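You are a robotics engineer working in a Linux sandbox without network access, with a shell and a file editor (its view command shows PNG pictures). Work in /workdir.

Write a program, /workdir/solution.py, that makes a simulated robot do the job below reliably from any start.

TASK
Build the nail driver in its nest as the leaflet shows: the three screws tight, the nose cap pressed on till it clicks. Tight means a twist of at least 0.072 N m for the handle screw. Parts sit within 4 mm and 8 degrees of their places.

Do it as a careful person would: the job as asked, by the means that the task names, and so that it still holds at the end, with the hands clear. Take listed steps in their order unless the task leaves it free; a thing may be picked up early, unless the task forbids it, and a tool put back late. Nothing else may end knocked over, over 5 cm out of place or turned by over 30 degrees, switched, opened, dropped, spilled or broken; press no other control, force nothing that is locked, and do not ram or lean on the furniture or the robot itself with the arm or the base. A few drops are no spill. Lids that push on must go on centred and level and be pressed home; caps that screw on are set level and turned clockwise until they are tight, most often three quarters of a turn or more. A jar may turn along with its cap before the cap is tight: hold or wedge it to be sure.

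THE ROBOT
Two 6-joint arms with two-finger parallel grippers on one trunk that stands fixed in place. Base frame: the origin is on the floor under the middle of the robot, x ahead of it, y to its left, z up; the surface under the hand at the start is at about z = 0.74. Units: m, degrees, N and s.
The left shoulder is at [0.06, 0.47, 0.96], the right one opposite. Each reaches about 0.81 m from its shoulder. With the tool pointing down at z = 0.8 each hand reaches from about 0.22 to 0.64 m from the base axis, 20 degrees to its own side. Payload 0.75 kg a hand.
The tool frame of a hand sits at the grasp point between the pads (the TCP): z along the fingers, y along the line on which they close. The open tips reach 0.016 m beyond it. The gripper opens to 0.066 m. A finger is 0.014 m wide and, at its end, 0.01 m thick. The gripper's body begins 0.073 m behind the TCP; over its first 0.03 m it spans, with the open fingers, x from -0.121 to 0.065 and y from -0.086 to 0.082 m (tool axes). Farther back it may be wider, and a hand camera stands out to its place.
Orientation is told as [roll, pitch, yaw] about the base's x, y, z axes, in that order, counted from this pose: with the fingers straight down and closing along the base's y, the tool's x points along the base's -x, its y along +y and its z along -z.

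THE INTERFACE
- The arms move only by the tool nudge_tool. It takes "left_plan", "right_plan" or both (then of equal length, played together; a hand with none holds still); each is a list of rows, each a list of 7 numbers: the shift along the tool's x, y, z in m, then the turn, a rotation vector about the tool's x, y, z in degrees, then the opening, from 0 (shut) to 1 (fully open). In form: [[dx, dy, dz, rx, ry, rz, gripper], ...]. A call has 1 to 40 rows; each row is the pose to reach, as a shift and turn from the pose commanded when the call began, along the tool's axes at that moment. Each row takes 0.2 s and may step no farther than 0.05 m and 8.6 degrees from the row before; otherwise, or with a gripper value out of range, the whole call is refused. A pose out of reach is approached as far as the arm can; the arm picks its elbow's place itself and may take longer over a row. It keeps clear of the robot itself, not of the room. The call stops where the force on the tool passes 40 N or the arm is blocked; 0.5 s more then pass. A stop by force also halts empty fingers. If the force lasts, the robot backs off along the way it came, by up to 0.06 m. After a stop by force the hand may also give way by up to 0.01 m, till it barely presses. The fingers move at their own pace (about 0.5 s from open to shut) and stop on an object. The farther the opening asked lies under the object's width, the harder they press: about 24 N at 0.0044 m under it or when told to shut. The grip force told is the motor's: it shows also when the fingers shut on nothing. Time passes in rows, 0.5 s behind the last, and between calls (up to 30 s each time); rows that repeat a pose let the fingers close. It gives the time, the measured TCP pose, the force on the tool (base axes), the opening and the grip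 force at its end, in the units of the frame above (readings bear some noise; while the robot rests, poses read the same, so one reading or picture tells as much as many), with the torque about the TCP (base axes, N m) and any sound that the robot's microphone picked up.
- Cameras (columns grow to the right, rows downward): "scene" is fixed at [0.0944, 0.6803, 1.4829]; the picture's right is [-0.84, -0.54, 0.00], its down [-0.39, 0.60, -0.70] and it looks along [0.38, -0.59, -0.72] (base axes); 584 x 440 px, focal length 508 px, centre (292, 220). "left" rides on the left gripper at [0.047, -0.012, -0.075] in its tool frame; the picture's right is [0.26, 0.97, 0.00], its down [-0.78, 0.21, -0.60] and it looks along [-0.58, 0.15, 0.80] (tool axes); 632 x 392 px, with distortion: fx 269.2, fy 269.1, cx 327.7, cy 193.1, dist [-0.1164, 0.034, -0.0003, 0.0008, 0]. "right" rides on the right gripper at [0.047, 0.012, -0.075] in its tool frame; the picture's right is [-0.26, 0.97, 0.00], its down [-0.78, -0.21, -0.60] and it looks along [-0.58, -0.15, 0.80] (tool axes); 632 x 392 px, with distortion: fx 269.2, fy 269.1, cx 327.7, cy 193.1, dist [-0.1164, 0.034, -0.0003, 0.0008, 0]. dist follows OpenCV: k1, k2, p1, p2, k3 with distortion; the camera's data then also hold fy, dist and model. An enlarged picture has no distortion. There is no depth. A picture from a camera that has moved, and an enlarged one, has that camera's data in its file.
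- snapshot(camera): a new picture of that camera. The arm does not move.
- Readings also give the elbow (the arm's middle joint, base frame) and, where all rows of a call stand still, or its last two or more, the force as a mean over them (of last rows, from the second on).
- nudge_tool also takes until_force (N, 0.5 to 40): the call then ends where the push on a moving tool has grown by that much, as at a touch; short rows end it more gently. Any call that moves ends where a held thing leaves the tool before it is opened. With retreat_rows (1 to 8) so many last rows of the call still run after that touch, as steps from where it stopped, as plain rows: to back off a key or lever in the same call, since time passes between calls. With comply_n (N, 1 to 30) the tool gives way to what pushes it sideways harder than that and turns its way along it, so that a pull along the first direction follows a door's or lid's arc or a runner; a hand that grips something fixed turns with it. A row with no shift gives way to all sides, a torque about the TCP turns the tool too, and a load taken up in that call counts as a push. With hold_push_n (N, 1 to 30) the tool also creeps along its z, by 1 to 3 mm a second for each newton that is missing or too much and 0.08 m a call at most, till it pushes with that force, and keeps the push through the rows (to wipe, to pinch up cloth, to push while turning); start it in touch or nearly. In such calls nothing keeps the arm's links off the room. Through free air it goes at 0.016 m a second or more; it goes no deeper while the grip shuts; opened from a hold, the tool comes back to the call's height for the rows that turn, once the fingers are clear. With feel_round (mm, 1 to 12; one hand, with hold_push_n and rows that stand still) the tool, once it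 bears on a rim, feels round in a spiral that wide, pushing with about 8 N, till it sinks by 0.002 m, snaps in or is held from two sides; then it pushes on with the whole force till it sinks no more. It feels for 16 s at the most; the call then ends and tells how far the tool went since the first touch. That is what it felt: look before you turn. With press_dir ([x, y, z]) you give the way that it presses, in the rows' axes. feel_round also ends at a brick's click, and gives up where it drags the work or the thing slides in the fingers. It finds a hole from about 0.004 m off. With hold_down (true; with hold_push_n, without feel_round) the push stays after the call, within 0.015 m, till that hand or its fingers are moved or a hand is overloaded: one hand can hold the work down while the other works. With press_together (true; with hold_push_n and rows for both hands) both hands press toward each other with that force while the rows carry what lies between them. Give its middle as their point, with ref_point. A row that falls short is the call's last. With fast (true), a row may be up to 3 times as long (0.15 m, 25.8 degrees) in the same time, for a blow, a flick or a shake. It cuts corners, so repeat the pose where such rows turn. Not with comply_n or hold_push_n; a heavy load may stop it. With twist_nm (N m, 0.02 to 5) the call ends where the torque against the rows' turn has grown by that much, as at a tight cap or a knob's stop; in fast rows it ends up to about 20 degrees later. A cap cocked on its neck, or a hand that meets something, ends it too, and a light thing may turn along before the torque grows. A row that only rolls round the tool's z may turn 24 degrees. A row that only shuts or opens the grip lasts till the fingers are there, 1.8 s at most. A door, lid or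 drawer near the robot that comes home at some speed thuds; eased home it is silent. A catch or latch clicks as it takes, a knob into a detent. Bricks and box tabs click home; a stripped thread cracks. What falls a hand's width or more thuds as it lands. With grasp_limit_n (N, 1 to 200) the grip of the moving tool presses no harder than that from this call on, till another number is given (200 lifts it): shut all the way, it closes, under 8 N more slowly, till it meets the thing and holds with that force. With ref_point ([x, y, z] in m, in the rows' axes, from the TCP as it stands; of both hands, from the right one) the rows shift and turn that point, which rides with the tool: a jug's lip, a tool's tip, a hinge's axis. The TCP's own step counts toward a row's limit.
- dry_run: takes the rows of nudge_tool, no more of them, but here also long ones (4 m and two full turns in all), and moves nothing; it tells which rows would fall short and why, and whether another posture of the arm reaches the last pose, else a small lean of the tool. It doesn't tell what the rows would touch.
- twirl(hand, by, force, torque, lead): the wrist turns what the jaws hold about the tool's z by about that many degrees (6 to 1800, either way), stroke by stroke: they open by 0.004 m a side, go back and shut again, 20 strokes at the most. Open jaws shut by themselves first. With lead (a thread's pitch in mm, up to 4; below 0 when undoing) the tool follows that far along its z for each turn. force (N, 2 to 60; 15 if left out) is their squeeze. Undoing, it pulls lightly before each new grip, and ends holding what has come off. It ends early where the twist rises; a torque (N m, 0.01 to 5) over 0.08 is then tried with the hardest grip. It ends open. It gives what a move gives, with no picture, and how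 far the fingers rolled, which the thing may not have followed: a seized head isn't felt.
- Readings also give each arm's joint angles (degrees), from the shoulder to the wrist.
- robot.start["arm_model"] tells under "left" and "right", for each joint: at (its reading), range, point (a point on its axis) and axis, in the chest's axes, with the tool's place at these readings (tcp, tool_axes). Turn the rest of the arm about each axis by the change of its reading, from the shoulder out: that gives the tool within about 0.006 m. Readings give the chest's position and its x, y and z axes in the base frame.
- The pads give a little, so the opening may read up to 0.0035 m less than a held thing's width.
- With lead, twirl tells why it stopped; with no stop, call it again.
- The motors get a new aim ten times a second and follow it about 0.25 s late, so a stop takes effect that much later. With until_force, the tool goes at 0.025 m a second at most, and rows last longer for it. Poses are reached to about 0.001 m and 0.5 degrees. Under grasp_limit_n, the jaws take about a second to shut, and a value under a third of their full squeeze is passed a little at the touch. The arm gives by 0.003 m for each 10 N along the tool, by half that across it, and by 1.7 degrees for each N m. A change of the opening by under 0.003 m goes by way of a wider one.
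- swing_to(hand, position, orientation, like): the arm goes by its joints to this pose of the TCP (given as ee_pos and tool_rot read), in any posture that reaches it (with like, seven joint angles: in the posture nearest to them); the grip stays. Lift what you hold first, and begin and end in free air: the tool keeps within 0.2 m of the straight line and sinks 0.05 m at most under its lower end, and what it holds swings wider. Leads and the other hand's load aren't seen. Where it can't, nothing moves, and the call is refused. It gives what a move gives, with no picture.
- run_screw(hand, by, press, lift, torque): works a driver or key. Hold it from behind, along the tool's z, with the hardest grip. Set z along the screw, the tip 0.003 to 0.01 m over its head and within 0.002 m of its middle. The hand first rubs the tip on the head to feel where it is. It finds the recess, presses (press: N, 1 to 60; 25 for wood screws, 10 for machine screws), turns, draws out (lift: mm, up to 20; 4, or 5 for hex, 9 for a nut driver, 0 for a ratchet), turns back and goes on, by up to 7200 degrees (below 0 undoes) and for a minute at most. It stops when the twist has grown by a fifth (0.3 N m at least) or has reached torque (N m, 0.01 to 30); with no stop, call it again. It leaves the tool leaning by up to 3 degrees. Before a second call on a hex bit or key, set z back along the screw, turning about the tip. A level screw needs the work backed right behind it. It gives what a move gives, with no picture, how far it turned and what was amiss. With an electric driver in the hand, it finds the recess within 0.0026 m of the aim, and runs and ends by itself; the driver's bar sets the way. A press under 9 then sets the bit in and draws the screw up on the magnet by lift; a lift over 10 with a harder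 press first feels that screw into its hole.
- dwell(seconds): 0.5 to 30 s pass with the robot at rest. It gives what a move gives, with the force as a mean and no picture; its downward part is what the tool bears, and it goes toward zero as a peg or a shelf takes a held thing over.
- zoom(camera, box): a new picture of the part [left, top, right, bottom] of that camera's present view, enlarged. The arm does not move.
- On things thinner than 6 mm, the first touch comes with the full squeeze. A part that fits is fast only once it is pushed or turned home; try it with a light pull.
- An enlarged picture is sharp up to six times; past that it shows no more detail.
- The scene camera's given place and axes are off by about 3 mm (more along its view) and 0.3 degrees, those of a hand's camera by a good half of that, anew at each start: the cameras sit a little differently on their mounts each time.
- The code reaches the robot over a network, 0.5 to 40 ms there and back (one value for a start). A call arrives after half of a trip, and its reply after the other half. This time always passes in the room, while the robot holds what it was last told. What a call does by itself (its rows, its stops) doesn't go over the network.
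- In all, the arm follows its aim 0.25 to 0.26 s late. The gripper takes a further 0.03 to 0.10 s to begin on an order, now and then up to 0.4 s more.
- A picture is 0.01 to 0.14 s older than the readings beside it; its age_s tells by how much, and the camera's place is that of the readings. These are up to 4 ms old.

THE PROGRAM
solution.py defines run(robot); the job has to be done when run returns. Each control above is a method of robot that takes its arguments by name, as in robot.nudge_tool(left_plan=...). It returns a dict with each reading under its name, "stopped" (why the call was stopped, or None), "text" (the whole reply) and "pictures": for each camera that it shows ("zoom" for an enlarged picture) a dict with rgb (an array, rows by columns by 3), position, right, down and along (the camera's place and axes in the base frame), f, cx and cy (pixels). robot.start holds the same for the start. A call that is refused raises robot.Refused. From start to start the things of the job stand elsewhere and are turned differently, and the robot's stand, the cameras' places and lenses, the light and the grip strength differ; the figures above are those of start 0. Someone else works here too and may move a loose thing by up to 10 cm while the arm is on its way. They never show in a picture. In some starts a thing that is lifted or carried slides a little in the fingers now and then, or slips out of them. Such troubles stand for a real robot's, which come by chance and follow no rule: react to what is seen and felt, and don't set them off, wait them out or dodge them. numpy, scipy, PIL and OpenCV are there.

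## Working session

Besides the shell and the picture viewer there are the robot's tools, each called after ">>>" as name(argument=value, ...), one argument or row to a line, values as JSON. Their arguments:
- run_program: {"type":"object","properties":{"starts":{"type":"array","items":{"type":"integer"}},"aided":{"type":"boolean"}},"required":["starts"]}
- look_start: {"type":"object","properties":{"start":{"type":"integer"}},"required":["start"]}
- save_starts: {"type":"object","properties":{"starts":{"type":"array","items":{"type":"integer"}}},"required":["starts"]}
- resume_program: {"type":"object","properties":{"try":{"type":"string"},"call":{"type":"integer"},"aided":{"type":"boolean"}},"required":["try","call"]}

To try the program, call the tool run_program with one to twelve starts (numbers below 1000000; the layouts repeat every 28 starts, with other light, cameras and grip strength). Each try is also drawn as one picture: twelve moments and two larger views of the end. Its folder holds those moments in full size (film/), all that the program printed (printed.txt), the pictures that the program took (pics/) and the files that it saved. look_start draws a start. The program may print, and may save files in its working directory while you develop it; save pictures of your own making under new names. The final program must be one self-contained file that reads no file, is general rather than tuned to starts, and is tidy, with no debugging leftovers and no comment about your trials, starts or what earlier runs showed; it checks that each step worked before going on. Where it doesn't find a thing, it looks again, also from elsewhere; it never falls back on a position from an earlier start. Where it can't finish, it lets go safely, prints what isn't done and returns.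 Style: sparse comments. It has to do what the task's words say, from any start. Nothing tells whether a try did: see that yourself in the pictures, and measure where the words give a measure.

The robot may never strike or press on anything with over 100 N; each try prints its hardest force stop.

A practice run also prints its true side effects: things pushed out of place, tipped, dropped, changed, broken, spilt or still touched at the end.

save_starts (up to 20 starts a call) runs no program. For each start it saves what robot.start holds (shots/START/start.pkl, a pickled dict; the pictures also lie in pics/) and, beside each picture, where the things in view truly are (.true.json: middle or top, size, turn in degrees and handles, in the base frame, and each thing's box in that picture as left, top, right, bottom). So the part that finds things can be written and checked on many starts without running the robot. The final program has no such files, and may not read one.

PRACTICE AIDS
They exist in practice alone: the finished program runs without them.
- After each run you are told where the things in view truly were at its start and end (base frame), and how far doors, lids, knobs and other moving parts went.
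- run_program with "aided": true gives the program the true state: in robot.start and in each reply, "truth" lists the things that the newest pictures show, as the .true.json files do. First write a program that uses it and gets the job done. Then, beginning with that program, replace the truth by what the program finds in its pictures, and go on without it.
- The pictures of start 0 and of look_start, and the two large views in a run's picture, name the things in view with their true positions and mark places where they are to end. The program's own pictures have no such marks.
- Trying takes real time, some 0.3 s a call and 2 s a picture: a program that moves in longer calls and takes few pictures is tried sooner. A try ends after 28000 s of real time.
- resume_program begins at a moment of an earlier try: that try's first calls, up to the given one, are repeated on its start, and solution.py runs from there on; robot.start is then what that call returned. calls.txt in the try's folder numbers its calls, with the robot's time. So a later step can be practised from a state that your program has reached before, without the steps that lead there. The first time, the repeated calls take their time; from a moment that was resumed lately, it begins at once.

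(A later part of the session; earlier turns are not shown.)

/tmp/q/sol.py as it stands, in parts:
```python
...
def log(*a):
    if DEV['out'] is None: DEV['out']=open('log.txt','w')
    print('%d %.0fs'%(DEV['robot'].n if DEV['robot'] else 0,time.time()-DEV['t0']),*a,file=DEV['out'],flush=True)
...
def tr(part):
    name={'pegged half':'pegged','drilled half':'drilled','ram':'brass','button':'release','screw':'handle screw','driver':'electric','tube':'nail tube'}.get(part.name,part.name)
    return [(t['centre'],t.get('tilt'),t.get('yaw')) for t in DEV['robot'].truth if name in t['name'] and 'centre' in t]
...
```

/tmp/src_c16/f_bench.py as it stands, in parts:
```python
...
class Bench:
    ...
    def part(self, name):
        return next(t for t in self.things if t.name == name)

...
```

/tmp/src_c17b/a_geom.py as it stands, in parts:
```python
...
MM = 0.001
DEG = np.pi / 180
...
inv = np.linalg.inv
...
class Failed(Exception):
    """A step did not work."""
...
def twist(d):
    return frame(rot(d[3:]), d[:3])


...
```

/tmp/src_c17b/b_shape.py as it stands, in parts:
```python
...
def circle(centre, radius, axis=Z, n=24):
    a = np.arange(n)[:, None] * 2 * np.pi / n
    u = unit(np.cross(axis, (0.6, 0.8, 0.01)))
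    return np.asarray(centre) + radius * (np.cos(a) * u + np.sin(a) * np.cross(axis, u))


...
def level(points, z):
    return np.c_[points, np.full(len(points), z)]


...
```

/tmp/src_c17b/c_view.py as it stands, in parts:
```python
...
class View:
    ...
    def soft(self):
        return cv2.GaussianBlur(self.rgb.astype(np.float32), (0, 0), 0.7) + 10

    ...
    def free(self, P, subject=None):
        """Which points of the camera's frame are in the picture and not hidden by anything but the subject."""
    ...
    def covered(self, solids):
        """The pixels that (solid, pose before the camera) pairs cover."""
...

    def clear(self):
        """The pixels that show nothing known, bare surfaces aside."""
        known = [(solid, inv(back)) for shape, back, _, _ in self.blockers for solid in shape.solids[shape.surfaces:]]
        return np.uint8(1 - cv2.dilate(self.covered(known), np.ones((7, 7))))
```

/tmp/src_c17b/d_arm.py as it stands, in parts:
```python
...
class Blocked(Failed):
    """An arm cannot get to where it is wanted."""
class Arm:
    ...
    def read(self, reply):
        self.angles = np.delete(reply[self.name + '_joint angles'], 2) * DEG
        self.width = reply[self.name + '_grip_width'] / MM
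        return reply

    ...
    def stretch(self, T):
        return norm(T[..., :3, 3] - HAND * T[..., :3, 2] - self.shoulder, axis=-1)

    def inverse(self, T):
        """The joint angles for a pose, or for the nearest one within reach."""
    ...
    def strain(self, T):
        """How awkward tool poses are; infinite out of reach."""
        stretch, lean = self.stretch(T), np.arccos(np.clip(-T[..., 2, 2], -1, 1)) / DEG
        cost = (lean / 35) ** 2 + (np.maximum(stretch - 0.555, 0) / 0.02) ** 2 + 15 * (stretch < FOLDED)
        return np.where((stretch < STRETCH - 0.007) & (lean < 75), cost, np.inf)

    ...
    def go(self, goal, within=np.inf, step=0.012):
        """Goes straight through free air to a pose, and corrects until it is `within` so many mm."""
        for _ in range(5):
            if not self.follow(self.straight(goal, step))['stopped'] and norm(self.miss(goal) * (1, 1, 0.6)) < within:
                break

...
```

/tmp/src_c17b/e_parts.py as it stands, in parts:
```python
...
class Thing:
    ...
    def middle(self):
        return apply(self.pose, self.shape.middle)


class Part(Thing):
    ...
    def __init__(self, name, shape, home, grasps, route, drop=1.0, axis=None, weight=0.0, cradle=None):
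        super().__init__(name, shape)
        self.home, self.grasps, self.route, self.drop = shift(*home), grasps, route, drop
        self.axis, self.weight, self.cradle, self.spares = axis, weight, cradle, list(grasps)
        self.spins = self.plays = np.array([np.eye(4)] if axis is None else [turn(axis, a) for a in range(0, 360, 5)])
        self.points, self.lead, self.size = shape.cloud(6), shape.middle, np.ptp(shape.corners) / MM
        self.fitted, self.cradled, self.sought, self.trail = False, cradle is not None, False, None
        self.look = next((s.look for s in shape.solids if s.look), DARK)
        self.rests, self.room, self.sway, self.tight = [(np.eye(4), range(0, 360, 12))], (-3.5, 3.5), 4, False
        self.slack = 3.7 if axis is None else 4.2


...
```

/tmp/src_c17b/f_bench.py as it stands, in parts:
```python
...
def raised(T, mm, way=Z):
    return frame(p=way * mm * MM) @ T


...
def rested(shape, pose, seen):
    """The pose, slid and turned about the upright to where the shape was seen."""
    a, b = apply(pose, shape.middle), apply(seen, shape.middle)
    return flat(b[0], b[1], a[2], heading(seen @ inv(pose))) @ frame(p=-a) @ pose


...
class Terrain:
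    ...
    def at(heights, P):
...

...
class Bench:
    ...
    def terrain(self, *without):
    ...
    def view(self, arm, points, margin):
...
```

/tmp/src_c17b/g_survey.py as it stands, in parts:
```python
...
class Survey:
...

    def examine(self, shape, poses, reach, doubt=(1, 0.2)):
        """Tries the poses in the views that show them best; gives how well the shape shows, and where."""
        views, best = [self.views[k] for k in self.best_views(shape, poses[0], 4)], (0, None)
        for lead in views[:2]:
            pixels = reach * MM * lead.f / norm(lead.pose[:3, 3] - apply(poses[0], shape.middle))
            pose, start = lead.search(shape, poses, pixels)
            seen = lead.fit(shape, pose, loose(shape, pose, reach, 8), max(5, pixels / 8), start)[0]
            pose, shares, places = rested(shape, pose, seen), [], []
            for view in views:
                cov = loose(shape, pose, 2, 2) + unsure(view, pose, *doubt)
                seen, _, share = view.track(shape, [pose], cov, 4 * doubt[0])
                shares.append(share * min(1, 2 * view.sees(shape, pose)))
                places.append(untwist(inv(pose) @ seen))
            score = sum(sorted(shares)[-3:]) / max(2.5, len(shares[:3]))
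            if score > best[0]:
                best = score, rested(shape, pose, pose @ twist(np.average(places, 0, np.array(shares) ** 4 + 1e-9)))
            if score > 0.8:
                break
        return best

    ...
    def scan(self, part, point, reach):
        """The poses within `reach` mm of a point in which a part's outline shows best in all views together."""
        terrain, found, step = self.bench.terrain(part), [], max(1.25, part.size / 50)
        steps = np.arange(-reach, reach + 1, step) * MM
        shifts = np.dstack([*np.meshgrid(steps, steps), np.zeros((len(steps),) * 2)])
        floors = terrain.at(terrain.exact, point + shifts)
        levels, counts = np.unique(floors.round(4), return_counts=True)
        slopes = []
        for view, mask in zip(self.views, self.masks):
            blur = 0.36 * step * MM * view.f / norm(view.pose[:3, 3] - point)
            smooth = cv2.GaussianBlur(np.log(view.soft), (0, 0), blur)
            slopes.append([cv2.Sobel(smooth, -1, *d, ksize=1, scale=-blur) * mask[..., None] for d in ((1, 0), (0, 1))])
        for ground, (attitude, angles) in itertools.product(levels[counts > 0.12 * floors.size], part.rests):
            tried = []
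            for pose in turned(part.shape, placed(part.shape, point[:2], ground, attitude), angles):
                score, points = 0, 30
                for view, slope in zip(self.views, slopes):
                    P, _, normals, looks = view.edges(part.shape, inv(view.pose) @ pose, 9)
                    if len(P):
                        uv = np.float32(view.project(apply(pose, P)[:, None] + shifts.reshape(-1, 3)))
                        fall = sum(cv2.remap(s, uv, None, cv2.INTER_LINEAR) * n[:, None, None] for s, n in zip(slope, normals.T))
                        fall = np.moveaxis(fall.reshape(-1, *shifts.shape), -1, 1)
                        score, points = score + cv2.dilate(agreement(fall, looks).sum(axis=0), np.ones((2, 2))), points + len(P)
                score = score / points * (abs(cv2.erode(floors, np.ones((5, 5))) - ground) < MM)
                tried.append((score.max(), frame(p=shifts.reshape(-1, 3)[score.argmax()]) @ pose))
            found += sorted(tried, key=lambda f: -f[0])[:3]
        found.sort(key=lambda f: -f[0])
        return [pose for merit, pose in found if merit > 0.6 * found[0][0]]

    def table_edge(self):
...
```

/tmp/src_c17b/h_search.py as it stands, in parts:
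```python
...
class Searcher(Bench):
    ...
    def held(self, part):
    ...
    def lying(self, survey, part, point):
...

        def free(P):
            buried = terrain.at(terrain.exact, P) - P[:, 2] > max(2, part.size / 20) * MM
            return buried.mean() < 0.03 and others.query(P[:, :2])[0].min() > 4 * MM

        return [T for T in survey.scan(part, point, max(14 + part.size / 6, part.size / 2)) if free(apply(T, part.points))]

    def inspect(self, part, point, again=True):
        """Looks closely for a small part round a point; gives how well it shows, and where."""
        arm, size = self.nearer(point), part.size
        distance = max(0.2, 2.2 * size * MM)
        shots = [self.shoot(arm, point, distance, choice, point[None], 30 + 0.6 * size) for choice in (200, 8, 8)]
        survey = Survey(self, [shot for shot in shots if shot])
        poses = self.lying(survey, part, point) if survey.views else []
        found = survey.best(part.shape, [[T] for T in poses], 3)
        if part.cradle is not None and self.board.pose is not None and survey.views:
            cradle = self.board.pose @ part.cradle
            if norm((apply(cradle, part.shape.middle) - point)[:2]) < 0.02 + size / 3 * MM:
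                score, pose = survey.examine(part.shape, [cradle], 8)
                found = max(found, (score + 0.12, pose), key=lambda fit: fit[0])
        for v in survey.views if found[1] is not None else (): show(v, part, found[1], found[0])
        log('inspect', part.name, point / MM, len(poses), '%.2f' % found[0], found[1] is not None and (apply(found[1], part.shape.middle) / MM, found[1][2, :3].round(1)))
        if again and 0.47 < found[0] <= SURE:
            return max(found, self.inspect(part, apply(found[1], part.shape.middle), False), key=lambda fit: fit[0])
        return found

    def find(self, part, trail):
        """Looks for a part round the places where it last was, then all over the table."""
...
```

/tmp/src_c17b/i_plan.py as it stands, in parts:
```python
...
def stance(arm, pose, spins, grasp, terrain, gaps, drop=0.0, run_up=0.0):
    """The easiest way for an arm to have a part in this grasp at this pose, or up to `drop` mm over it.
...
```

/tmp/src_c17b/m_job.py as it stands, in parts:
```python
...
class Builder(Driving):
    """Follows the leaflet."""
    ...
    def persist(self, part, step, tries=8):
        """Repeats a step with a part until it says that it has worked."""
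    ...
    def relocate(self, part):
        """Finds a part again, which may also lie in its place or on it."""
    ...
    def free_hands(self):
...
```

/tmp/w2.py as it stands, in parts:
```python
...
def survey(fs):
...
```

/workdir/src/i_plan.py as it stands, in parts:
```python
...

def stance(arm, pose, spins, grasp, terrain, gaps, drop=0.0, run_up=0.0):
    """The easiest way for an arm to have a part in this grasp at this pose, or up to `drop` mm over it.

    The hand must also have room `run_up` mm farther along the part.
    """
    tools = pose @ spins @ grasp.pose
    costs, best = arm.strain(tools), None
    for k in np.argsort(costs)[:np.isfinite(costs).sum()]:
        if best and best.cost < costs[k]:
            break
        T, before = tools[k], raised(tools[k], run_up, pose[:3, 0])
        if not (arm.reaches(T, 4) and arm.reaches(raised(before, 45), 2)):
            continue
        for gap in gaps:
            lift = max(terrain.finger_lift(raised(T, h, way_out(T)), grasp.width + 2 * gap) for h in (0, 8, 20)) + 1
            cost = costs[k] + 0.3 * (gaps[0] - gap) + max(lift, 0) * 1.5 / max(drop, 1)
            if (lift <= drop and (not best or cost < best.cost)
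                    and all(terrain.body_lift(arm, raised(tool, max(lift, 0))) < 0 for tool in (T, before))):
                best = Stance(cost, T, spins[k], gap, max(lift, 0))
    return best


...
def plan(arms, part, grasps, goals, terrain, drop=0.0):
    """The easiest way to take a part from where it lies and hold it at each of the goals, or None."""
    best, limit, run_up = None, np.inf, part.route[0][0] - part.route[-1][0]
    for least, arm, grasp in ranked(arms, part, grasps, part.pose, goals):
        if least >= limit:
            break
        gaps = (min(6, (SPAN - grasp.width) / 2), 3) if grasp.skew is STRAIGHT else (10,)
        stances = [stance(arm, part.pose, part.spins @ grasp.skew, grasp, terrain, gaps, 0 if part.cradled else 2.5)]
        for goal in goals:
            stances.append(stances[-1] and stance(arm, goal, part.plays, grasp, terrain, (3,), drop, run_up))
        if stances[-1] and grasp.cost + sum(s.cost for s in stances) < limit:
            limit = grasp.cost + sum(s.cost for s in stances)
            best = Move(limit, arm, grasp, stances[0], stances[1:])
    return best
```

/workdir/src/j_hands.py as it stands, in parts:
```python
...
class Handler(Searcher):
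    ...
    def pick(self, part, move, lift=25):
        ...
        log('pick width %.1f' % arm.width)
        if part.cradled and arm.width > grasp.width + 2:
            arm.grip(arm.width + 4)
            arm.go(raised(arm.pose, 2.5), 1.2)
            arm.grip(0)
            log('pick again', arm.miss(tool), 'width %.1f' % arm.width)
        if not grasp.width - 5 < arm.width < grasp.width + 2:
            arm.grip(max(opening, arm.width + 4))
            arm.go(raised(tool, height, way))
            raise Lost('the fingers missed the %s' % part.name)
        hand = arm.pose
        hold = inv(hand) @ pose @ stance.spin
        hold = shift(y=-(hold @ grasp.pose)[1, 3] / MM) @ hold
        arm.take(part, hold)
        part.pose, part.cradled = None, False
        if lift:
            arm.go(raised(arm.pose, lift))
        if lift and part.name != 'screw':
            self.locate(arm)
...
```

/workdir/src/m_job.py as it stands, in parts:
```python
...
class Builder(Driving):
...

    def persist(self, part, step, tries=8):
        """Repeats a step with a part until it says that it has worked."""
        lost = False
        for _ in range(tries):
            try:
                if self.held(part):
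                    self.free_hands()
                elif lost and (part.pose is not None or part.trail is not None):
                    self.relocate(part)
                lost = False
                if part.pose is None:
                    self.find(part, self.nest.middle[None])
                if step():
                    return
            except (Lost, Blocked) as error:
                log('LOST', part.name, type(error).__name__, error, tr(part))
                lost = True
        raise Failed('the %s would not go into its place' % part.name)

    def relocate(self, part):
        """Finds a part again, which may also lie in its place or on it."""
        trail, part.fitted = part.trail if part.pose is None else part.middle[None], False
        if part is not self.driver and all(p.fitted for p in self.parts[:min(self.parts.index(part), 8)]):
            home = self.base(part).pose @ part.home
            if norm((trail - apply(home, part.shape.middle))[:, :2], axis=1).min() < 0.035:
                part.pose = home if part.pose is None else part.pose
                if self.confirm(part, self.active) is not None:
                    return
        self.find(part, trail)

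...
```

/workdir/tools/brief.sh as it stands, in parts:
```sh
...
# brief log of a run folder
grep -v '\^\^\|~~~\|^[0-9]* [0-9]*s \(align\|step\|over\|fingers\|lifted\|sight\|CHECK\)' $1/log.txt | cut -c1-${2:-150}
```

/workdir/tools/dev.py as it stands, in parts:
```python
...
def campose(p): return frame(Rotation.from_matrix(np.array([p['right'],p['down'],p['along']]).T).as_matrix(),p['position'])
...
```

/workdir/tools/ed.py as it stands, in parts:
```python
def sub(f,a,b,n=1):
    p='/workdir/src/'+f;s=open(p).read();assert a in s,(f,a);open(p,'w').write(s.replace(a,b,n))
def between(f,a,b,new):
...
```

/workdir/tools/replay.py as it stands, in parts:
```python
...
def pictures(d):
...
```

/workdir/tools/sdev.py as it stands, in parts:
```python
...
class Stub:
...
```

View /tmp/m2.png

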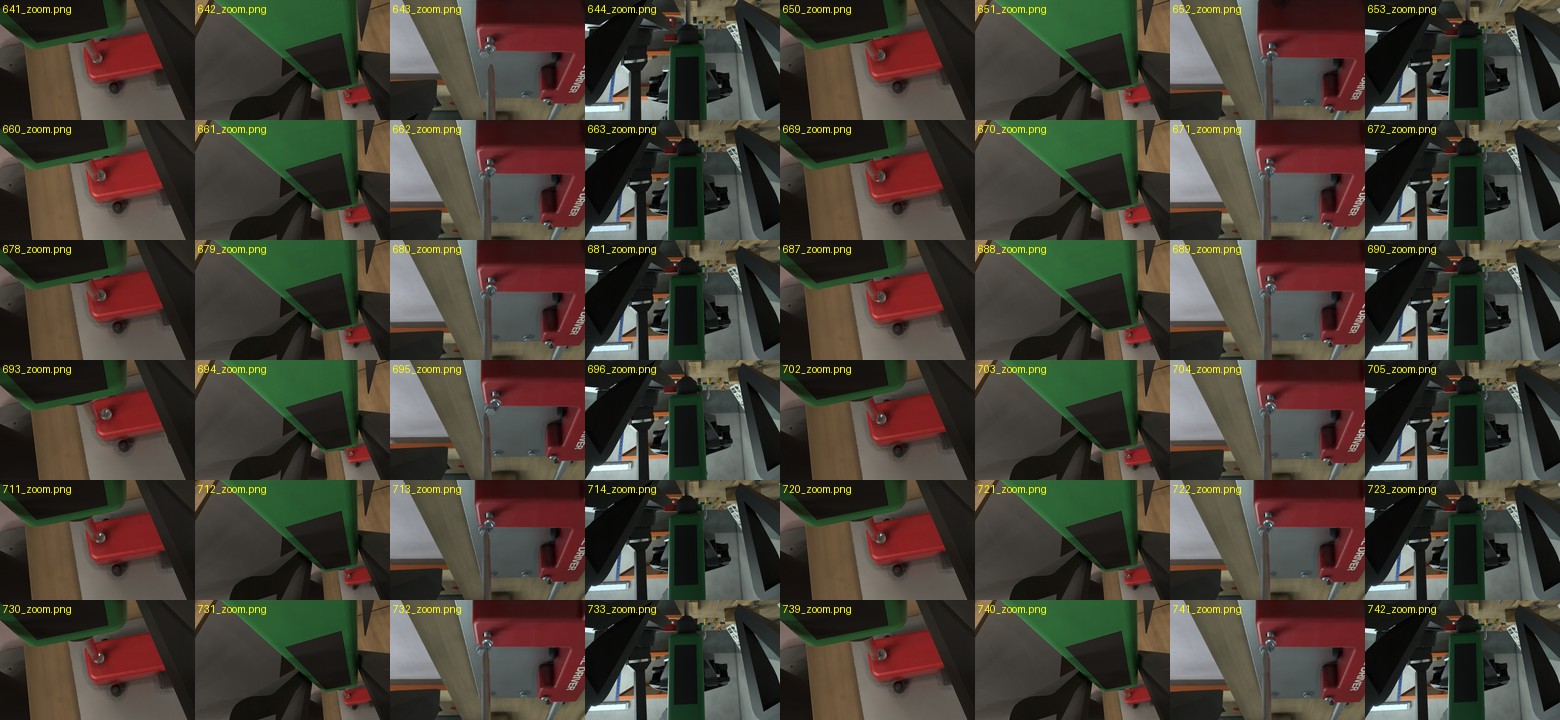

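```bash
cd /workdir; cat src/d_arm.py; python - <<'E'
exec(open('/workdir/tools/replay.py').read())
P=pictures('runs/046_start2008');B=Builder(Stub())
last=0
for p in P:
    k=int(os.path.basename(p['file']).split('_')[0])
    if 560<=k<=970 and k-last>1:
        T=campose(p)@inv(B.right.mount);q=B.right.inverse(T);print(k,k-last,(T[:3,3]*1000).round(1),(Rotation.from_matrix(T[:3,:3]).as_rotvec()/DEG).round(1),(q/DEG).round(0),'%.3f'%B.right.stretch(T))
    last=k
E
```

```text
# ---------------------------------------------------------------- arms

UPPER, FORE, HAND, STRETCH, FOLDED = np.array([0.06, 0, 0.3]), 0.3, 0.2, 0.598, 0.25
LOWEST = np.array([-170, -100, 5, -170, 12, -170]) * DEG
HIGHEST = np.array([170, 69, 172, 170, 122, 170]) * DEG
GIVE = np.array([0.2, 0.4, 0.22, 1.4, 0.6, 3.3])  # degrees for each N m
NOTICED = np.array([0.05, 0.06, 0.1, 0.15, 0.12, 0.25]) * DEG
LEEWAY = np.array([0.4, 1.6, 1.6, 0.25, 1.8, 0.35]) * DEG  # small for the wrist's two rolls, which can offset each other
DOWN = np.diag([-1.0, 1, -1])
SPAN, TIP = 66.0, np.array([2.9, 0, 17.15])  # mm


def fingers(width):
    solids = []
    for s in (-1, 1):
        def cut(z, xs, ys):
            return [(x, s * (width / 2 + y), z) for x in xs for y in ys]
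        solids += [Solid(cut(TIP[2], (-2.06, 7.93), (0.1, 1.94)) + cut(-20, (-15, 15.5), (3.6, 17.9)), DARK),
                   Solid(cut(-19, (-15, 15.5), (3, 17.9)) + cut(-38, (-22, 22), (4, 24))
                         + cut(-47, (-26, 29), (5, 24)) + cut(-73, (-26, 29), (5, 24)))]
    return Shape(solids)


PALM = Shape([block((-22, 22), (-86, 86), (-103, -72)), block((20, 66), (-24, 24), (-94, -69)),
              Solid([(x, y, z) for x, z in ((-106, -94), (-121, -118), (-80, -142), (-30, -135), (-30, -85))
                     for y in (-26, 26)]),
              block((-34, 34), (-34, 34), (-235, -100))])
FINGER_POINTS = np.vstack([s.cloud(step * MM) for s, step in zip(fingers(0).solids, (2, 6, 2, 6))])
PALM_POINTS = PALM.cloud(12)
OPEN = fingers(SPAN)
HAND_POINTS = np.vstack([PALM.cloud(22), OPEN.cloud(15)])
FOREARM_POINTS = Shape([block((-30, 30), (-30, 30), (-200, 30))]).cloud(15)


class Lost(Failed):
    """A part is not where it was thought to be, or has left the fingers."""


class Blocked(Failed):
    """An arm cannot get to where it is wanted."""


class Arm:
    """One arm. Its joints sag and stick, so each command leads the wanted angles by a learned amount."""

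    def __init__(self, robot, name):
        self.robot, self.name = robot, name
        self.side = s = 1 if name == 'right' else -1
        self.shoulder = np.array([0.06, -s * 0.47, 0.96])
        axes = np.array([[-s * .2562, .9666, 0], [-.7756, -s * .2058, -.5966], [-.5767, -s * .1527, .8025]])
        self.mount = frame(rot(rotvec(axes.T)), (0.0471, s * 0.0126, -0.075))
        self.offsets = np.zeros(6)
        self.learned = np.zeros((3, 6))
        self.opening, self.load, self.clicked = SPAN, 0.0, False
        self.held = self.hold = self.held_width = None
        self.read(robot.start)
        self.aim, self.adrift = self.angles, True

    def read(self, reply):
        self.angles = np.delete(reply[self.name + '_joint angles'], 2) * DEG
        self.width = reply[self.name + '_grip_width'] / MM
        return reply

    @property
    def joints(self):
        return self.angles + self.offsets

    @property
    def pose(self):
        return self.forward(self.joints)

    def links(self, q):
        waist = rot(Z * self.side * q[0])
        fore = waist @ rot(Y * (q[1] + q[2]))
        return waist @ rot(Y * q[1]), fore, fore @ rot(Z * self.side * q[3]) @ rot(Y * q[4]) @ rot(Z * self.side * q[5])

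    def forward(self, q):
        upper, fore, tool = self.links(q)
        return frame(tool, self.shoulder + upper @ UPPER + FORE * fore[:, 2] + HAND * tool[:, 2])

    def forearm(self, T):
        return frame(self.links(self.inverse(T))[1], T[:3, 3] - HAND * T[:3, 2])

    def body(self, T):
        """Points on the hand, the forearm and what is held."""
        return np.vstack([apply(T, HAND_POINTS), apply(self.forearm(T), FOREARM_POINTS)]
                         + ([apply(T @ self.hold, self.held.points)] if self.held else []))

    def stretch(self, T):
        return norm(T[..., :3, 3] - HAND * T[..., :3, 2] - self.shoulder, axis=-1)

    def inverse(self, T):
        """The joint angles for a pose, or for the nearest one within reach."""
        wrist = T[:3, 3] - HAND * T[:3, 2] - self.shoulder
        upper, bend = norm(UPPER), np.arctan2(UPPER[0], UPPER[2])
        elbow = np.arccos((min(norm(wrist), STRETCH + 0.003) ** 2 - upper ** 2 - FORE ** 2) / (2 * upper * FORE))
        lift = np.arccos(unit(wrist)[2]) - np.arctan2(FORE * np.sin(elbow), upper + FORE * np.cos(elbow)) - bend
        waist = np.arctan2(wrist[1], wrist[0])
        M = (rot(Z * waist) @ rot(Y * (lift + elbow + bend))).T @ T[:3, :3]
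        return np.array([self.side * waist, lift, elbow + bend, self.side * np.arctan2(M[1, 2], M[0, 2]),
                         np.arccos(np.clip(M[2, 2], -1, 1)), self.side * np.arctan2(M[2, 1], -M[2, 0])])

    def reaches(self, T, margin=0, beyond=0.0):
        wrist = T[:3, 3] - HAND * T[:3, 2]
        if not 0.18 < self.stretch(T) < STRETCH + beyond or (wrist[0] < 0.2 - 3 * beyond and abs(wrist[1]) < 0.35):
            return False
        q = self.inverse(T) - self.offsets
        return bool((np.minimum(q - LOWEST, HIGHEST - q) > margin * DEG * np.array([1, 0.2, 1, 1, 1, 1])).all())

    def strain(self, T):
        """How awkward tool poses are; infinite out of reach."""
        stretch, lean = self.stretch(T), np.arccos(np.clip(-T[..., 2, 2], -1, 1)) / DEG
        cost = (lean / 35) ** 2 + (np.maximum(stretch - 0.555, 0) / 0.02) ** 2 + 15 * (stretch < FOLDED)
        return np.where((stretch < STRETCH - 0.007) & (lean < 75), cost, np.inf)

    def lead(self, q, way, force=np.zeros(3)):
        """How far the command must lie beyond the joints to move them this way (0: to stay) against a force."""
        upper, fore, tool = self.links(q)
        axes = np.array([self.side * Z, upper[:, 1], upper[:, 1], self.side * fore[:, 2],
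                         fore @ rot(Z * self.side * q[3]) @ Y, self.side * tool[:, 2]])
        levers = HAND * tool[:, 2] + np.outer([1, 1, 1, 0, 0, 0], FORE * fore[:, 2])
        levers[:2] += upper @ UPPER
        torque = np.sum(axes * np.cross(levers, force + self.load * Z), axis=1)
        out = np.sin(q[1] + 0.2) - 0.7
        sag = np.r_[0, -1.42 - 1.1 * out, -0.25, 0.5 * axes[3:] @ np.cross(tool[:, 2], Z)]
        friction = np.array([0.16, 1.2 + 0.6 * out, 0.5, 0.17, 0.3, 0.3])
        return (sag + way * friction + GIVE * torque) * DEG + self.learned[np.int32(way), np.arange(6)]

    def settle(self):
        """Makes the commanded pose known again, without moving."""
        aim = self.angles + self.lead(self.joints, np.zeros(6))
        T = self.forward(aim)
        try:
            reply = self.read(self.robot.swing_to(
                hand=self.name, position=T[:3, 3].tolist(),
                orientation=Rotation.from_matrix(T[:3, :3] @ DOWN).as_euler('xyz', degrees=True).tolist()))
        except self.robot.Refused:
            log('REFUSED')
            return
        self.aim, self.adrift = (self.angles, True) if reply['stopped'] else (aim, False)

    def steps(self, a, b):
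        """Joint angles from a to b, in steps that are short enough for rows."""
        d = untwist(inv(self.forward(a)) @ self.forward(b))
        n = int(max(norm(d[:3]) / 0.045, norm(d[3:]) / (7.8 * DEG))) + 1
        if n == 1:
            return [b]
        points = np.linspace(a, b, n + 1)
        return sum((self.steps(*pair) for pair in zip(points, points[1:])), [])

    def play(self, aims, **options):
        """Sends commanded joint angles."""
        start, steps = self.pose, sum((self.steps(*pair) for pair in zip([self.aim, *aims], aims)), [])
        for first in range(0, len(steps), 40):
            back = inv(self.forward(self.aim))
            rows = [untwist(back @ self.forward(q)) for q in steps[first:first + 40]]
            plan = [[*d[:3], *d[3:] / DEG, self.opening / SPAN] for d in rows]
            reply = self.read(self.robot.nudge_tool(**{self.name + '_plan': plan}, **options))
            self.aim = steps[first:first + 40][-1]
            self.clicked |= 'snap' in reply['text'] or 'click' in reply['text']
            if reply['stopped'] or 'out of reach' in reply['text'] or 'would meet' in reply['text']:
                log('STOP', reply['stopped'], '%.3f' % self.stretch(self.pose), said(reply))
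                self.aim, self.adrift = self.angles, True
                break
        if self.held and self.width < self.held_width - 3:
            part, self.held, self.load = self.held, None, 0.0
            part.trail = np.array([apply(T @ self.hold, part.shape.middle) for T in (start, self.pose)])
            raise Lost('the %s has left the fingers' % part.name)
        return reply

    def follow(self, path, free=True, force=None, seconds=0.4, bearing=np.zeros(3)):
        """Moves along a list of joint angles, ends with a push if asked, and rests with the joints unstrained."""
        aims, way, anchor = [], np.zeros(6), self.joints
        for q in path:
            moved = abs(q - anchor) > NOTICED
            way = np.where(moved, np.sign(q - anchor), way)
            if not aims:
                aims.append(anchor + self.lead(anchor, way))
            anchor = np.where(moved, q, anchor)
            aims.append(q + self.lead(q, way, bearing))
        if force is not None:
            aims += [q + self.lead(q, way, force * t) for t in (0.25, 0.5, 0.75, 1)]
        aims += aims[-1:] * round(seconds / 0.2) + [q + self.lead(q, np.zeros(6))]
        reply = self.play(np.array(aims) - self.offsets)
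        if free and self.adrift:
            self.settle()
        elif free:
            miss = np.clip(q - self.joints, -0.5 * DEG, 0.5 * DEG) * abs(way)
            self.learned[np.int32(way), np.arange(6)] += 0.25 * miss
            self.learned = np.clip(self.learned, -LEEWAY, LEEWAY)
            self.learned[0] = self.learned[1:].mean(axis=0)
        return reply

    def straight(self, goal, step=0.012, start=None):
        start = self.pose if start is None else start
        move, spin = goal[:3, 3] - start[:3, 3], rotvec(goal[:3, :3] @ start[:3, :3].T)
        n = int(max(norm(move) / step, norm(spin) / (5 * DEG))) + 1
        return [self.inverse(frame(rot(spin * t) @ start[:3, :3], start[:3, 3] + move * t))
                for t in np.arange(1, n + 1) / n]

    def sweep(self, goal, start=None):
        """A path by the joints, with the hand's height changing evenly."""
        start = self.pose if start is None else start
        a, b = self.inverse(start), self.inverse(goal)
        n = int(max(norm(goal[:3, 3] - start[:3, 3]) / 0.03, abs(b - a).max() / (6 * DEG))) + 1
        path = []
        for t in np.arange(1, n + 1) / n:
            T = self.forward(a + (b - a) * t)
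            T[2, 3] = max(T[2, 3], start[2, 3] + (goal[2, 3] - start[2, 3]) * t)
            path.append(self.inverse(T))
        return path

    def miss(self, goal):
        """How far, in mm, the fingertips or the held part's leading point are from where this pose puts them."""
        point = apply(self.hold, self.held.lead) if self.held else TIP * MM
        return (apply(goal, point) - apply(self.pose, point)) / MM

    def go(self, goal, within=np.inf, step=0.012):
        """Goes straight through free air to a pose, and corrects until it is `within` so many mm."""
        for _ in range(5):
            if not self.follow(self.straight(goal, step))['stopped'] and norm(self.miss(goal) * (1, 1, 0.6)) < within:
                break

    def feel(self, goal, step=0.004):
        """Goes slowly toward a pose, as far as what it meets lets it."""
        self.follow(self.straight(goal, step), False)

    def rub(self, goal):
        """Circles wider and wider round a pose with a light push; tells whether what is held has slipped in."""
        height = self.pose[2, 3]
        for radius in (1.5, 2.3, 3.1, 3.9, 4.8):
            ring = np.vstack([circle(-MM * Z, radius * MM, Z, 10)] * 2)[:14]
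            poses = [frame(p=p) @ goal @ turn(Z, np.sin(1.1 * k + 3 * radius)) for k, p in enumerate(ring)]
            self.follow([self.inverse(T) for T in poses], False, seconds=0.2, bearing=-1.5 * Z)
            log('rub', radius, (self.pose - goal)[:3, 3] / MM, '%.1f' % ((height - self.pose[2, 3]) / MM))
            if self.pose[2, 3] < height - 1.6 * MM:
                return True
        return False

    def push(self, goal, force, seconds):
        """Goes to a pose, presses on what the hand meets there, and eases off again."""
        return self.follow([self.inverse(goal)], False, force, seconds)

    def grip(self, opening, **options):
        self.opening = float(np.clip(opening, 0, SPAN))
        return self.play([self.aim] * 3, **options)

    def take(self, part, hold):
        self.held, self.hold, self.held_width, self.load = part, hold, self.width, part.weight
        self.clicked = False

    def let_go(self, gap):
        self.held, self.load = None, 0.0
        self.grip(self.held_width + 2 + gap)

    def picture(self, box):
        return self.robot.zoom(camera=self.name, box=[int(v) for v in box])['pictures']['zoom']
562 3 [ 515.5 -502.4  989.3] [ -73.  -103.   -47.2] [-22.  41.  59.  50. 114.  55.] 0.553
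567 5 [ 516.7 -503.   979.9] [ -72.8 -103.3  -47. ] [-22.  42.  60.  49. 114.  54.] 0.553
570 3 [410.2 -60.3 949.7] [-91.  -92.3 -54.3] [ 35.  22. 101.  78.  45.  69.] 0.429
580 7 [409.3 -61.6 938.9] [-91.5 -90.9 -54.5] [ 34.  23. 103.  81.  45.  66.] 0.423
589 6 [409.8 -61.5 941. ] [-91.6 -90.7 -54.9] [ 34.  23. 103.  82.  45.  66.] 0.423
601 9 [409.1 -60.9 928.1] [-91.6 -90.8 -55.2] [ 35.  24. 104.  84.  44.  63.] 0.420
606 2 [444.6  33.2 893.2] [ 78.5 139.2 -69. ] [ 55.  66.  26. -13. 133. 109.] 0.779
610 4 [ 385.2 -182.6  948. ] [-91.3 -91.8 -54.6] [ 20.  10. 121.  78.  55.  57.] 0.350
620 7 [ 383.9 -183.1  937.4] [-90.7 -92.7 -55.1] [ 20.  11. 122.  79.  55.  53.] 0.346
632 9 [ 386.4 -183.1  925.1] [-91.5 -91.6 -55.4] [ 20.  13. 122.  82.  54.  51.] 0.344
637 2 [394.5 -84.5 893.6] [ 88.2 103.5 -33.3] [ 61.  65.  26. -38. 121. 131.] 0.608
641 4 [321.  -77.1 945.5] [-91.8 -92.1 -54.7] [ 41.  10. 121.  91.  38.  58.] 0.347
650 6 [317.3 -76.6 934.4] [-91.8 -92.1 -54.5] [ 42.  11. 122.  94.  38.  55.] 0.343
660 7 [317.7 -76.1 935. ] [-91.7 -92.3 -54.6] [ 42.  11. 122.  93.  38.  55.] 0.344
669 6 [318.  -74.3 935.2] [-91.6 -92.4 -54.7] [ 42.  11. 122.  93.  38.  55.] 0.345
678 6 [315.4 -76.8 934.3] [-91.4 -92.8 -54.5] [ 42.  11. 123.  93.  38.  55.] 0.342
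687 6 [316.5 -74.9 936.5] [-91.3 -92.5 -54.8] [ 42.  11. 122.  94.  38.  55.] 0.344
693 3 [314.6 -76.2 938.7] [-91.8 -92.1 -53.6] [ 42.  10. 122.  92.  38.  58.] 0.344
702 6 [317.4 -74.7 937.3] [-90.2 -91.8 -55.8] [ 41.  11. 123.  96.  39.  52.] 0.342
711 6 [318.9 -77.  938. ] [-90.1 -91.6 -55.9] [ 41.  11. 123.  96.  40.  52.] 0.342
720 6 [318.8 -76.6 937.6] [-90.2 -91.5 -55.9] [ 41.  11. 123.  96.  40.  52.] 0.342
730 7 [317.8 -77.  936.4] [-89.9 -91.7 -56.3] [ 41.  11. 123.  97.  40.  51.] 0.340
739 6 [316.1 -77.8 934. ] [-90.5 -91.9 -55.5] [ 41.  11. 123.  96.  39.  52.] 0.339
745 3 [317.2 -75.1 940.3] [-91.4 -90.7 -54.4] [ 41.  11. 122.  94.  39.  56.] 0.344
754 6 [316.9 -78.2 937.2] [-88.9 -91.3 -56.9] [ 41.  11. 124.  98.  41.  49.] 0.338
763 6 [315.8 -74.1 933.3] [-89.6 -91.7 -56.3] [ 42.  12. 123.  98.  40.  50.] 0.340
772 6 [317.1 -74.8 935.4] [-89.6 -91.5 -56.5] [ 41.  12. 123.  98.  40.  50.] 0.340
781 6 [317.6 -74.4 934.8] [-89.5 -91.8 -56.8] [ 41.  12. 123.  98.  40.  49.] 0.340
791 7 [317.5 -75.4 933.3] [-89.7 -91.6 -56.3] [ 41.  12. 123.  98.  40.  50.] 0.340
797 3 [318.5 -74.1 939.2] [-90.1 -90.2 -54.8] [ 41.  12. 122.  95.  41.  54.] 0.345
806 6 [317.7 -77.3 935.1] [-88.3 -91.2 -57.4] [ 41.  12. 124.  99.  41.  47.] 0.337
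815 6 [317.1 -77.5 935.9] [-88.4 -91.1 -57.6] [ 41.  12. 124. 100.  41.  47.] 0.337
824 6 [317.  -77.4 937. ] [-88.5 -91.  -57.5] [ 41.  11. 124.  99.  41.  48.] 0.337
833 6 [316.7 -76.3 935. ] [-88.5 -91.1 -57.2] [ 41.  12. 124.  99.  41.  47.] 0.338
842 6 [316.4 -75.9 934.9] [-88.3 -91.2 -57.3] [ 41.  12. 124.  99.  41.  47.] 0.338
848 3 [340.8  20.1 899. ] [ 86.7 116.2 -43.7] [ 67.  64.  26. -24. 127. 132.] 0.689
859 7 [318.1 -76.9 937.2] [-88.3 -90.8 -57.2] [ 40.  12. 123.  99.  42.  48.] 0.339
868 6 [318.2 -74.8 934.5] [-88.5 -91.2 -57.3] [ 41.  12. 123.  99.  41.  48.] 0.340
877 6 [318.7 -75.  935.3] [-88.6 -91.  -56.7] [ 41.  12. 123.  98.  41.  49.] 0.341
886 6 [318.6 -76.4 936. ] [-88.5 -91.1 -57.2] [ 41.  12. 123.  99.  41.  48.] 0.339
895 6 [319.  -75.9 936.3] [-88.5 -91.1 -57.1] [ 41.  12. 123.  99.  41.  48.] 0.340
901 3 [338.8  19.8 898.5] [ 86.6 116.1 -43.8] [ 67.  65.  26. -24. 127. 132.] 0.688
911 6 [317.8 -76.2 935.3] [-88.4 -91.4 -56.8] [ 41.  12. 123.  98.  41.  48.] 0.340
920 6 [317.7 -77.1 935.4] [-88.3 -91.2 -57.3] [ 41.  12. 124.  99.  41.  47.] 0.338
930 7 [318.9 -77.1 936.4] [-88.2 -91.4 -57.4] [ 40.  12. 123.  99.  41.  48.] 0.339
939 6 [318.4 -75.  936. ] [-88.4 -91.1 -57.4] [ 41.  12. 123.  99.  41.  48.] 0.340
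948 6 [319.2 -76.8 935.3] [-88.3 -91.2 -57.3] [ 40.  12. 123.  99.  42.  48.] 0.339
960 9 [320.  -77.3 926.1] [-88.4 -90.5 -57.3] [ 40.  14. 124. 101.  42.  45.] 0.337
965 2 [338.8  19.8 898.5] [ 86.6 116.2 -43.8] [ 67.  65.  26. -24. 127. 132.] 0.688
968 3 [ 512.9 -501.4  965.1] [ -70.2 -100.4  -48.9] [-22.  44.  62.  51. 114.  52.] 0.549
```

```bash
cd /workdir/runs/046_start2009/pics; ls | grep zoom.png | sort -n | awk -F_ '$1>=425 && $1<=625' | wc -l;  ls | grep zoom.png | sort -n | awk -F_ '$1>=425 && $1<=625' | head -72 | xargs python ../../../tools/mont.py /tmp/m2.png 9 0.28
```

```text
56
```

View /tmp/m2.png

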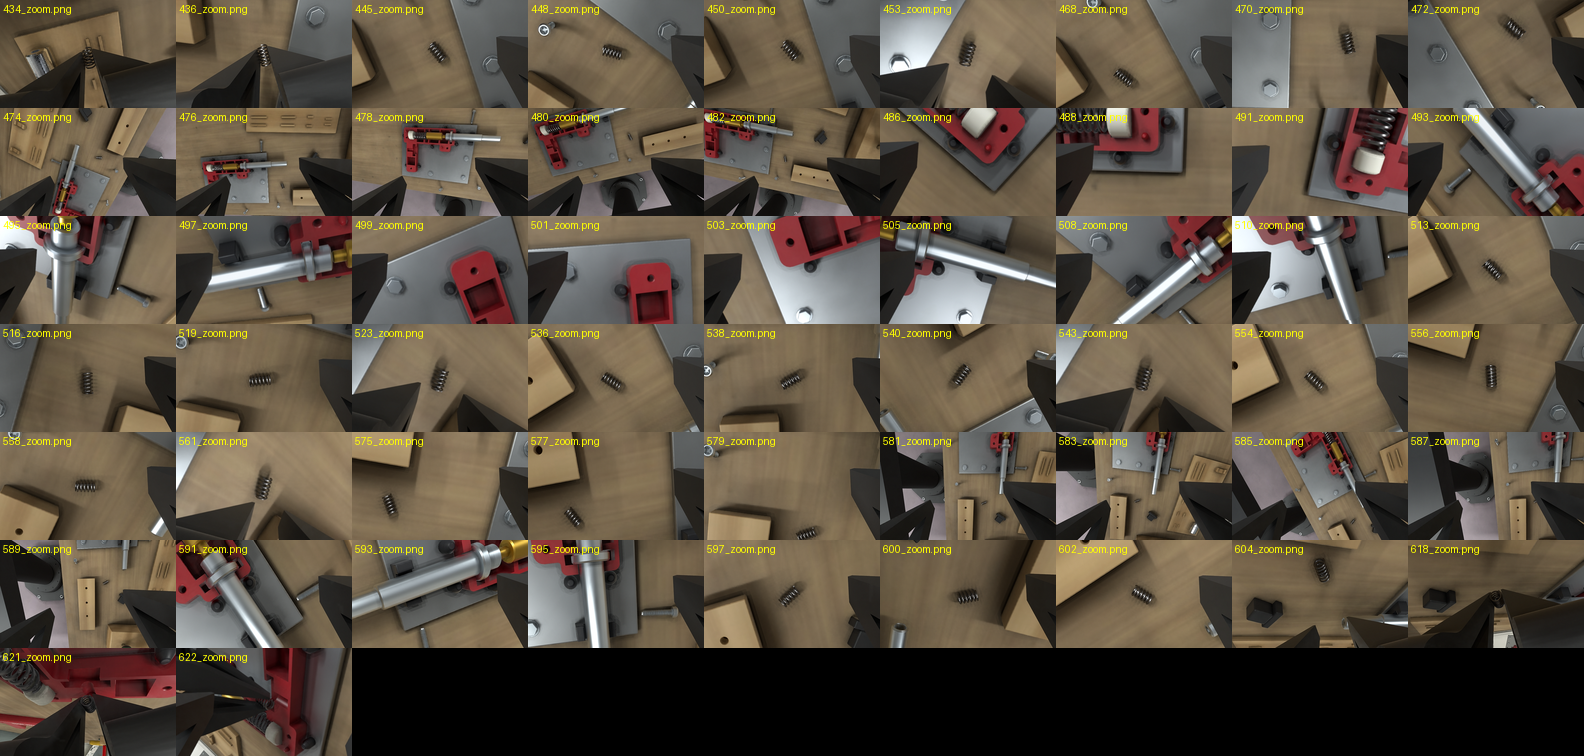

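```bash
cd /workdir; grep -h "LOST" runs/04[2-5]_start*/log.txt | sed 's/^[0-9]* [0-9]*s //; s/\[(.*//; s/\[\]//' | sort | uniq -c | sort -rn; grep -B6 "fingers missed" runs/04[2-5]_start*/log.txt | grep -E "PLAN|ASIDE|pick|missed" | cut -c6-200 | head -70; python - <<'E'
exec(open('/workdir/tools/replay.py').read())
P=pictures('runs/046_start2009');B=Builder(Stub())
for p in P:
    k=int(os.path.basename(p['file']).split('_')[0])
    if k in(434,436,453,523,543,561,604,618):
      for a in B.arms:
        T=campose(p)@inv(a.mount);q=a.inverse(T);print(k,a.name,(T[:3,3]*1000).round(1),T[:3,2],T[:3,1],(q/DEG).round(0),'%.3f'%a.stretch(T))
E
```

```text
      7 LOST tube Lost  
      4 LOST screw Lost  
      2 LOST screw Lost the screw has moved 
      2 LOST drilled half Lost  
      1 LOST ram spring Lost  
      1 LOST ram Lost the fingers missed the ram 
      1 LOST ram Lost  
      1 LOST cap Lost  
      1 LOST button spring Lost  
      1 LOST button Lost the fingers missed the button 
      1 LOST button Lost the button has moved 
045_start1019/log.txt-363 818s PLAN button ('right', 0.37, 6, 0.0, array([-0.26,  0.  , -0.97]), array([-0.26,  0.  , -0.97]))
045_start1019/log.txt-370 828s pick miss [ 0.13  1.   -0.24]
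045_start1019/log.txt-371 829s pick width 0.2
045_start1019/log.txt:373 831s LOST button Lost the fingers missed the button [([0.542, -0.11, 0.747], 0, -146.0)]
045_start1033/log.txt-262 592s pick miss [-0.09 -0.42 -1.34]
045_start1033/log.txt-263 593s pick width 0.0
045_start1033/log.txt:265 595s LOST ram Lost the fingers missed the ram [([0.411, -0.027, 0.763], 90, 0.0)]
434 left [ 558.8 -193.1  794. ] [ 0.19 -0.14 -0.97] [-0.79  0.56 -0.23] [ 54.  69.  26.  -4.  72. 110.] 0.786
434 right [ 559.  -193.2  794.1] [ 0.19 -0.14 -0.97] [-0.98  0.08 -0.2 ] [ 33.  52.  59. -14.  65. -46.] 0.554
436 left [393.4 -57.5 776.9] [-0.09 -0.09 -0.99] [ 0.14  0.99 -0.1 ] [56. 70. 26.  7. 83. 46.] 0.619
436 right [393.5 -57.8 777. ] [-0.09 -0.09 -0.99] [-0.37  0.93 -0.05] [51. 54. 59.  1. 75. 29.] 0.555
453 left [380.5 -40.9 806.6] [ 0.18 -0.2  -0.96] [ 0.3  -0.92  0.24] [  59.   51.   60.   -4.   55. -101.] 0.553
453 right [380.4 -40.7 806.5] [ 0.18 -0.2  -0.96] [ 0.72 -0.64  0.26] [  59.   50.   61.  -15.   74. -165.] 0.550
523 left [382.7 -58.9 805.2] [ 0.29 -0.24 -0.93] [ 0.31 -0.89  0.33] [ 61.  51.  61. -11.  48. -92.] 0.550
523 right [382.5 -58.7 805.1] [ 0.29 -0.24 -0.93] [ 0.72 -0.59  0.37] [  60.   47.   69.  -23.   70. -161.] 0.531
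543 left [384.7 -58.3 803.5] [ 0.26 -0.33 -0.91] [ 0.35 -0.84  0.41] [ 59.  49.  67.  -5.  40. -94.] 0.537
543 right [384.5 -58.2 803.4] [ 0.26 -0.33 -0.91] [ 0.75 -0.52  0.41] [  60.   52.   60.  -23.   79. -167.] 0.551
561 left [384.3 -63.7 801.5] [ 0.24 -0.35 -0.91] [ 0.3  -0.86  0.41] [ 59.  50.  65.  -2.  40. -99.] 0.540
561 right [384.1 -63.5 801.4] [ 0.24 -0.35 -0.91] [ 0.72 -0.56  0.41] [  60.   52.   60.  -23.   80. -164.] 0.551
604 left [ 412.3 -121.5  805.3] [ 0.57  0.29 -0.77] [-0.08  0.95  0.3 ] [ 70.  72.  26. -40.  88.  72.] 0.691
604 right [ 412.4 -121.7  805.3] [ 0.57  0.29 -0.77] [-0.47  0.88 -0.02] [ 51.  28. 115. -89.  15. 106.] 0.376
618 left [ 412.7 -121.2  785.5] [ 0.58  0.29 -0.76] [-0.07  0.95  0.3 ] [ 70.  73.  26. -40.  87.  73.] 0.691
618 right [ 412.7 -121.4  785.4] [ 0.58  0.29 -0.76] [-0.47  0.88 -0.02] [  51.   31.  115. -102.   16.  120.] 0.376
```

```bash
cd /workdir; cp -r src /tmp/src_c18a; cat tools/ed.py; cat > /tmp/e1.py <<'E'
exec(open('/workdir/tools/ed.py').read())
sub('c_view.py','''    def clear(self):
''','''    def shine(self, shape, pose):
        """How bright and streaked the shape's place is against its surroundings: chrome gives over 0, dark plastic less."""
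        grey, mask = np.log(self.soft.mean(axis=2)), self.covered([(s, inv(self.pose) @ pose) for s in shape.solids])
        inside, rim, near, far = (cv2.dilate(mask, np.ones((n, n))) > 0 for n in (1, 5, 15, 31))
        if not (far & ~near).any():
            return 0.0
        streaks = cv2.morphologyEx(grey, cv2.MORPH_TOPHAT, np.ones((9, 9)))
        grey -= np.median(grey[far & ~near])
        return np.median(grey[inside]) + np.percentile(grey[rim], 97) + np.percentile(streaks[rim], 95)

    def clear(self):
''')
sub('g_survey.py','def examine(self, shape, poses, reach, doubt=(1, 0.2)):','def examine(self, shape, poses, reach, doubt=(1, 0.2), shiny=False):')
sub('g_survey.py','''            if score > best[0]:
                best = score, rested(shape, pose, pose @ twist(np.average(places, 0, np.array(shares) ** 4 + 1e-9)))
''','''            pose = rested(shape, pose, pose @ twist(np.average(places, 0, np.array(shares) ** 4 + 1e-9)))
            if shiny:
                score += 0.7 * min(np.median([view.shine(shape, pose) for view in views]), 0)
            if score > best[0]:
                best = score, pose
''')
sub('g_survey.py','''            found += sorted(tried, key=lambda f: -f[0])[:3]
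        found.sort(key=lambda f: -f[0])
        return [pose for merit, pose in found if merit > 0.6 * found[0][0]]
''','''            found += [(*f, least) for f, least in zip(sorted(tried, key=lambda f: -f[0]), (0.3, 0.6, 0.6))]
        found.sort(key=lambda f: -f[0])
        return [pose for merit, pose, least in found if merit > least * found[0][0]]
''')
sub('h_search.py','''        def free(P):
            buried = terrain.at(terrain.exact, P) - P[:, 2] > max(2, part.size / 20) * MM
            return buried.mean() < 0.03 and others.query(P[:, :2])[0].min() > 4 * MM
''','''        def free(P):
            shifted = P + np.vstack([np.zeros(3), circle((0, 0, 0), 1.5 * MM, n=8)])[:, None]
            buried = terrain.at(terrain.exact, shifted) - P[:, 2] > max(2, part.size / 20) * MM
            return buried.mean(axis=1).min() < 0.03 and others.query(P[:, :2])[0].min() > 4 * MM
''')
sub('h_search.py','found = survey.best(part.shape, [[T] for T in poses], 3)','found = survey.best(part.shape, [[T] for T in poses], 3, shiny=part in self.screws)')
sub('i_plan.py','def stance(arm, pose, spins, grasp, terrain, gaps, drop=0.0, run_up=0.0):','def stance(arm, pose, spins, grasp, terrain, gaps, drop=0.0, run_up=0.0, care=0):')
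sub('i_plan.py','''farther along the part.
''','''farther along the part. With more care, the fingers close more level.
''')
sub('i_plan.py','costs, best = arm.strain(tools), None','costs, best = arm.strain(tools) + 30 * care * tools[:, 2, 1] ** 2, None')
sub('i_plan.py','''        stances = [stance(arm, part.pose, part.spins @ grasp.skew, grasp, terrain, gaps, 0 if part.cradled else 2.5)]
''','''        above = 0 if part.cradled else 2.5
        stances = [stance(arm, part.pose, part.spins @ grasp.skew, grasp, terrain, gaps, above, care=part.misses)]
''')
sub('e_parts.py','''        self.slack = 3.7 if axis is None else 4.2
''','''        self.slack, self.misses = 3.7 if axis is None else 4.2, 0
''')
sub('j_hands.py','''            arm.go(raised(tool, height, way))
''','''            arm.go(raised(tool, height, way))
            part.misses += 1
''')
between('m_job.py','    def persist(self','    def relocate(','''    def persist(self, part, step, tries=12):
        """Repeats a step with a part until it says that it has worked."""
        trouble = None
        for _ in range(tries):
            try:
                if self.held(part):
                    self.free_hands()
                elif trouble and (part.pose is not None or part.trail is not None):
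                    self.relocate(part)
                trouble = None
                if part.pose is None:
                    self.find(part, self.nest.middle[None])
                if step():
                    return
            except (Lost, Blocked) as error:
                log('LOST', part.name, type(error).__name__, error, tr(part))
                trouble = error
        raise trouble or Failed('the %s would not go into its place' % part.name)

''')
import re
for f in ('m_job.py','k_driver.py'):
    s=open('/workdir/src/'+f).read();s,n=re.subn(r"raise Failed\(('[^']*out of reach')",r"raise Blocked(\1",s);open('/workdir/src/'+f,'w').write(s);print(f,n)
E
python /tmp/e1.py; diff -r /tmp/src_c18a src -x __pycache__ | grep -c '^[<>]'; grep -n "def circle" -A6 src/a_geom.py src/b_shape.py; sed -n '/def persist/,/def clear_away/p' src/m_job.py
```

```text
def sub(f,a,b,n=1):
    p='/workdir/src/'+f;s=open(p).read();assert a in s,(f,a);open(p,'w').write(s.replace(a,b,n))
def between(f,a,b,new):
    p='/workdir/src/'+f;s=open(p).read();i=s.index(a);j=s.index(b,i) if b else len(s);open(p,'w').write(s[:i]+new+s[j:])
m_job.py 3
k_driver.py 1
60
src/b_shape.py:130:def circle(centre, radius, axis=Z, n=24):
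src/b_shape.py-131-    a = np.arange(n)[:, None] * 2 * np.pi / n
src/b_shape.py-132-    u = unit(np.cross(axis, (0.6, 0.8, 0.01)))
src/b_shape.py-133-    return np.asarray(centre) + radius * (np.cos(a) * u + np.sin(a) * np.cross(axis, u))
src/b_shape.py-134-
src/b_shape.py-135-
src/b_shape.py-136-def lathe(profile, look=None, axis=X, at=(0, 0, 0)):
    def persist(self, part, step, tries=12):
        """Repeats a step with a part until it says that it has worked."""
        trouble = None
        for _ in range(tries):
            try:
                if self.held(part):
                    self.free_hands()
                elif trouble and (part.pose is not None or part.trail is not None):
                    self.relocate(part)
                trouble = None
                if part.pose is None:
                    self.find(part, self.nest.middle[None])
                if step():
                    return
            except (Lost, Blocked) as error:
                log('LOST', part.name, type(error).__name__, error, tr(part))
                trouble = error
        raise trouble or Failed('the %s would not go into its place' % part.name)

    def relocate(self, part):
        """Finds a part again, which may also lie in its place or on it."""
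        trail, part.fitted = part.trail if part.pose is None else part.middle[None], False
        if part is not self.driver and all(p.fitted for p in self.parts[:min(self.parts.index(part), 8)]):
            home = self.base(part).pose @ part.home
            if norm((trail - apply(home, part.shape.middle))[:, :2], axis=1).min() < 0.035:
                part.pose = home if part.pose is None else part.pose
                if self.confirm(part, self.active) is not None:
                    return
        self.find(part, trail)

    def clear_away(self, screw):
```

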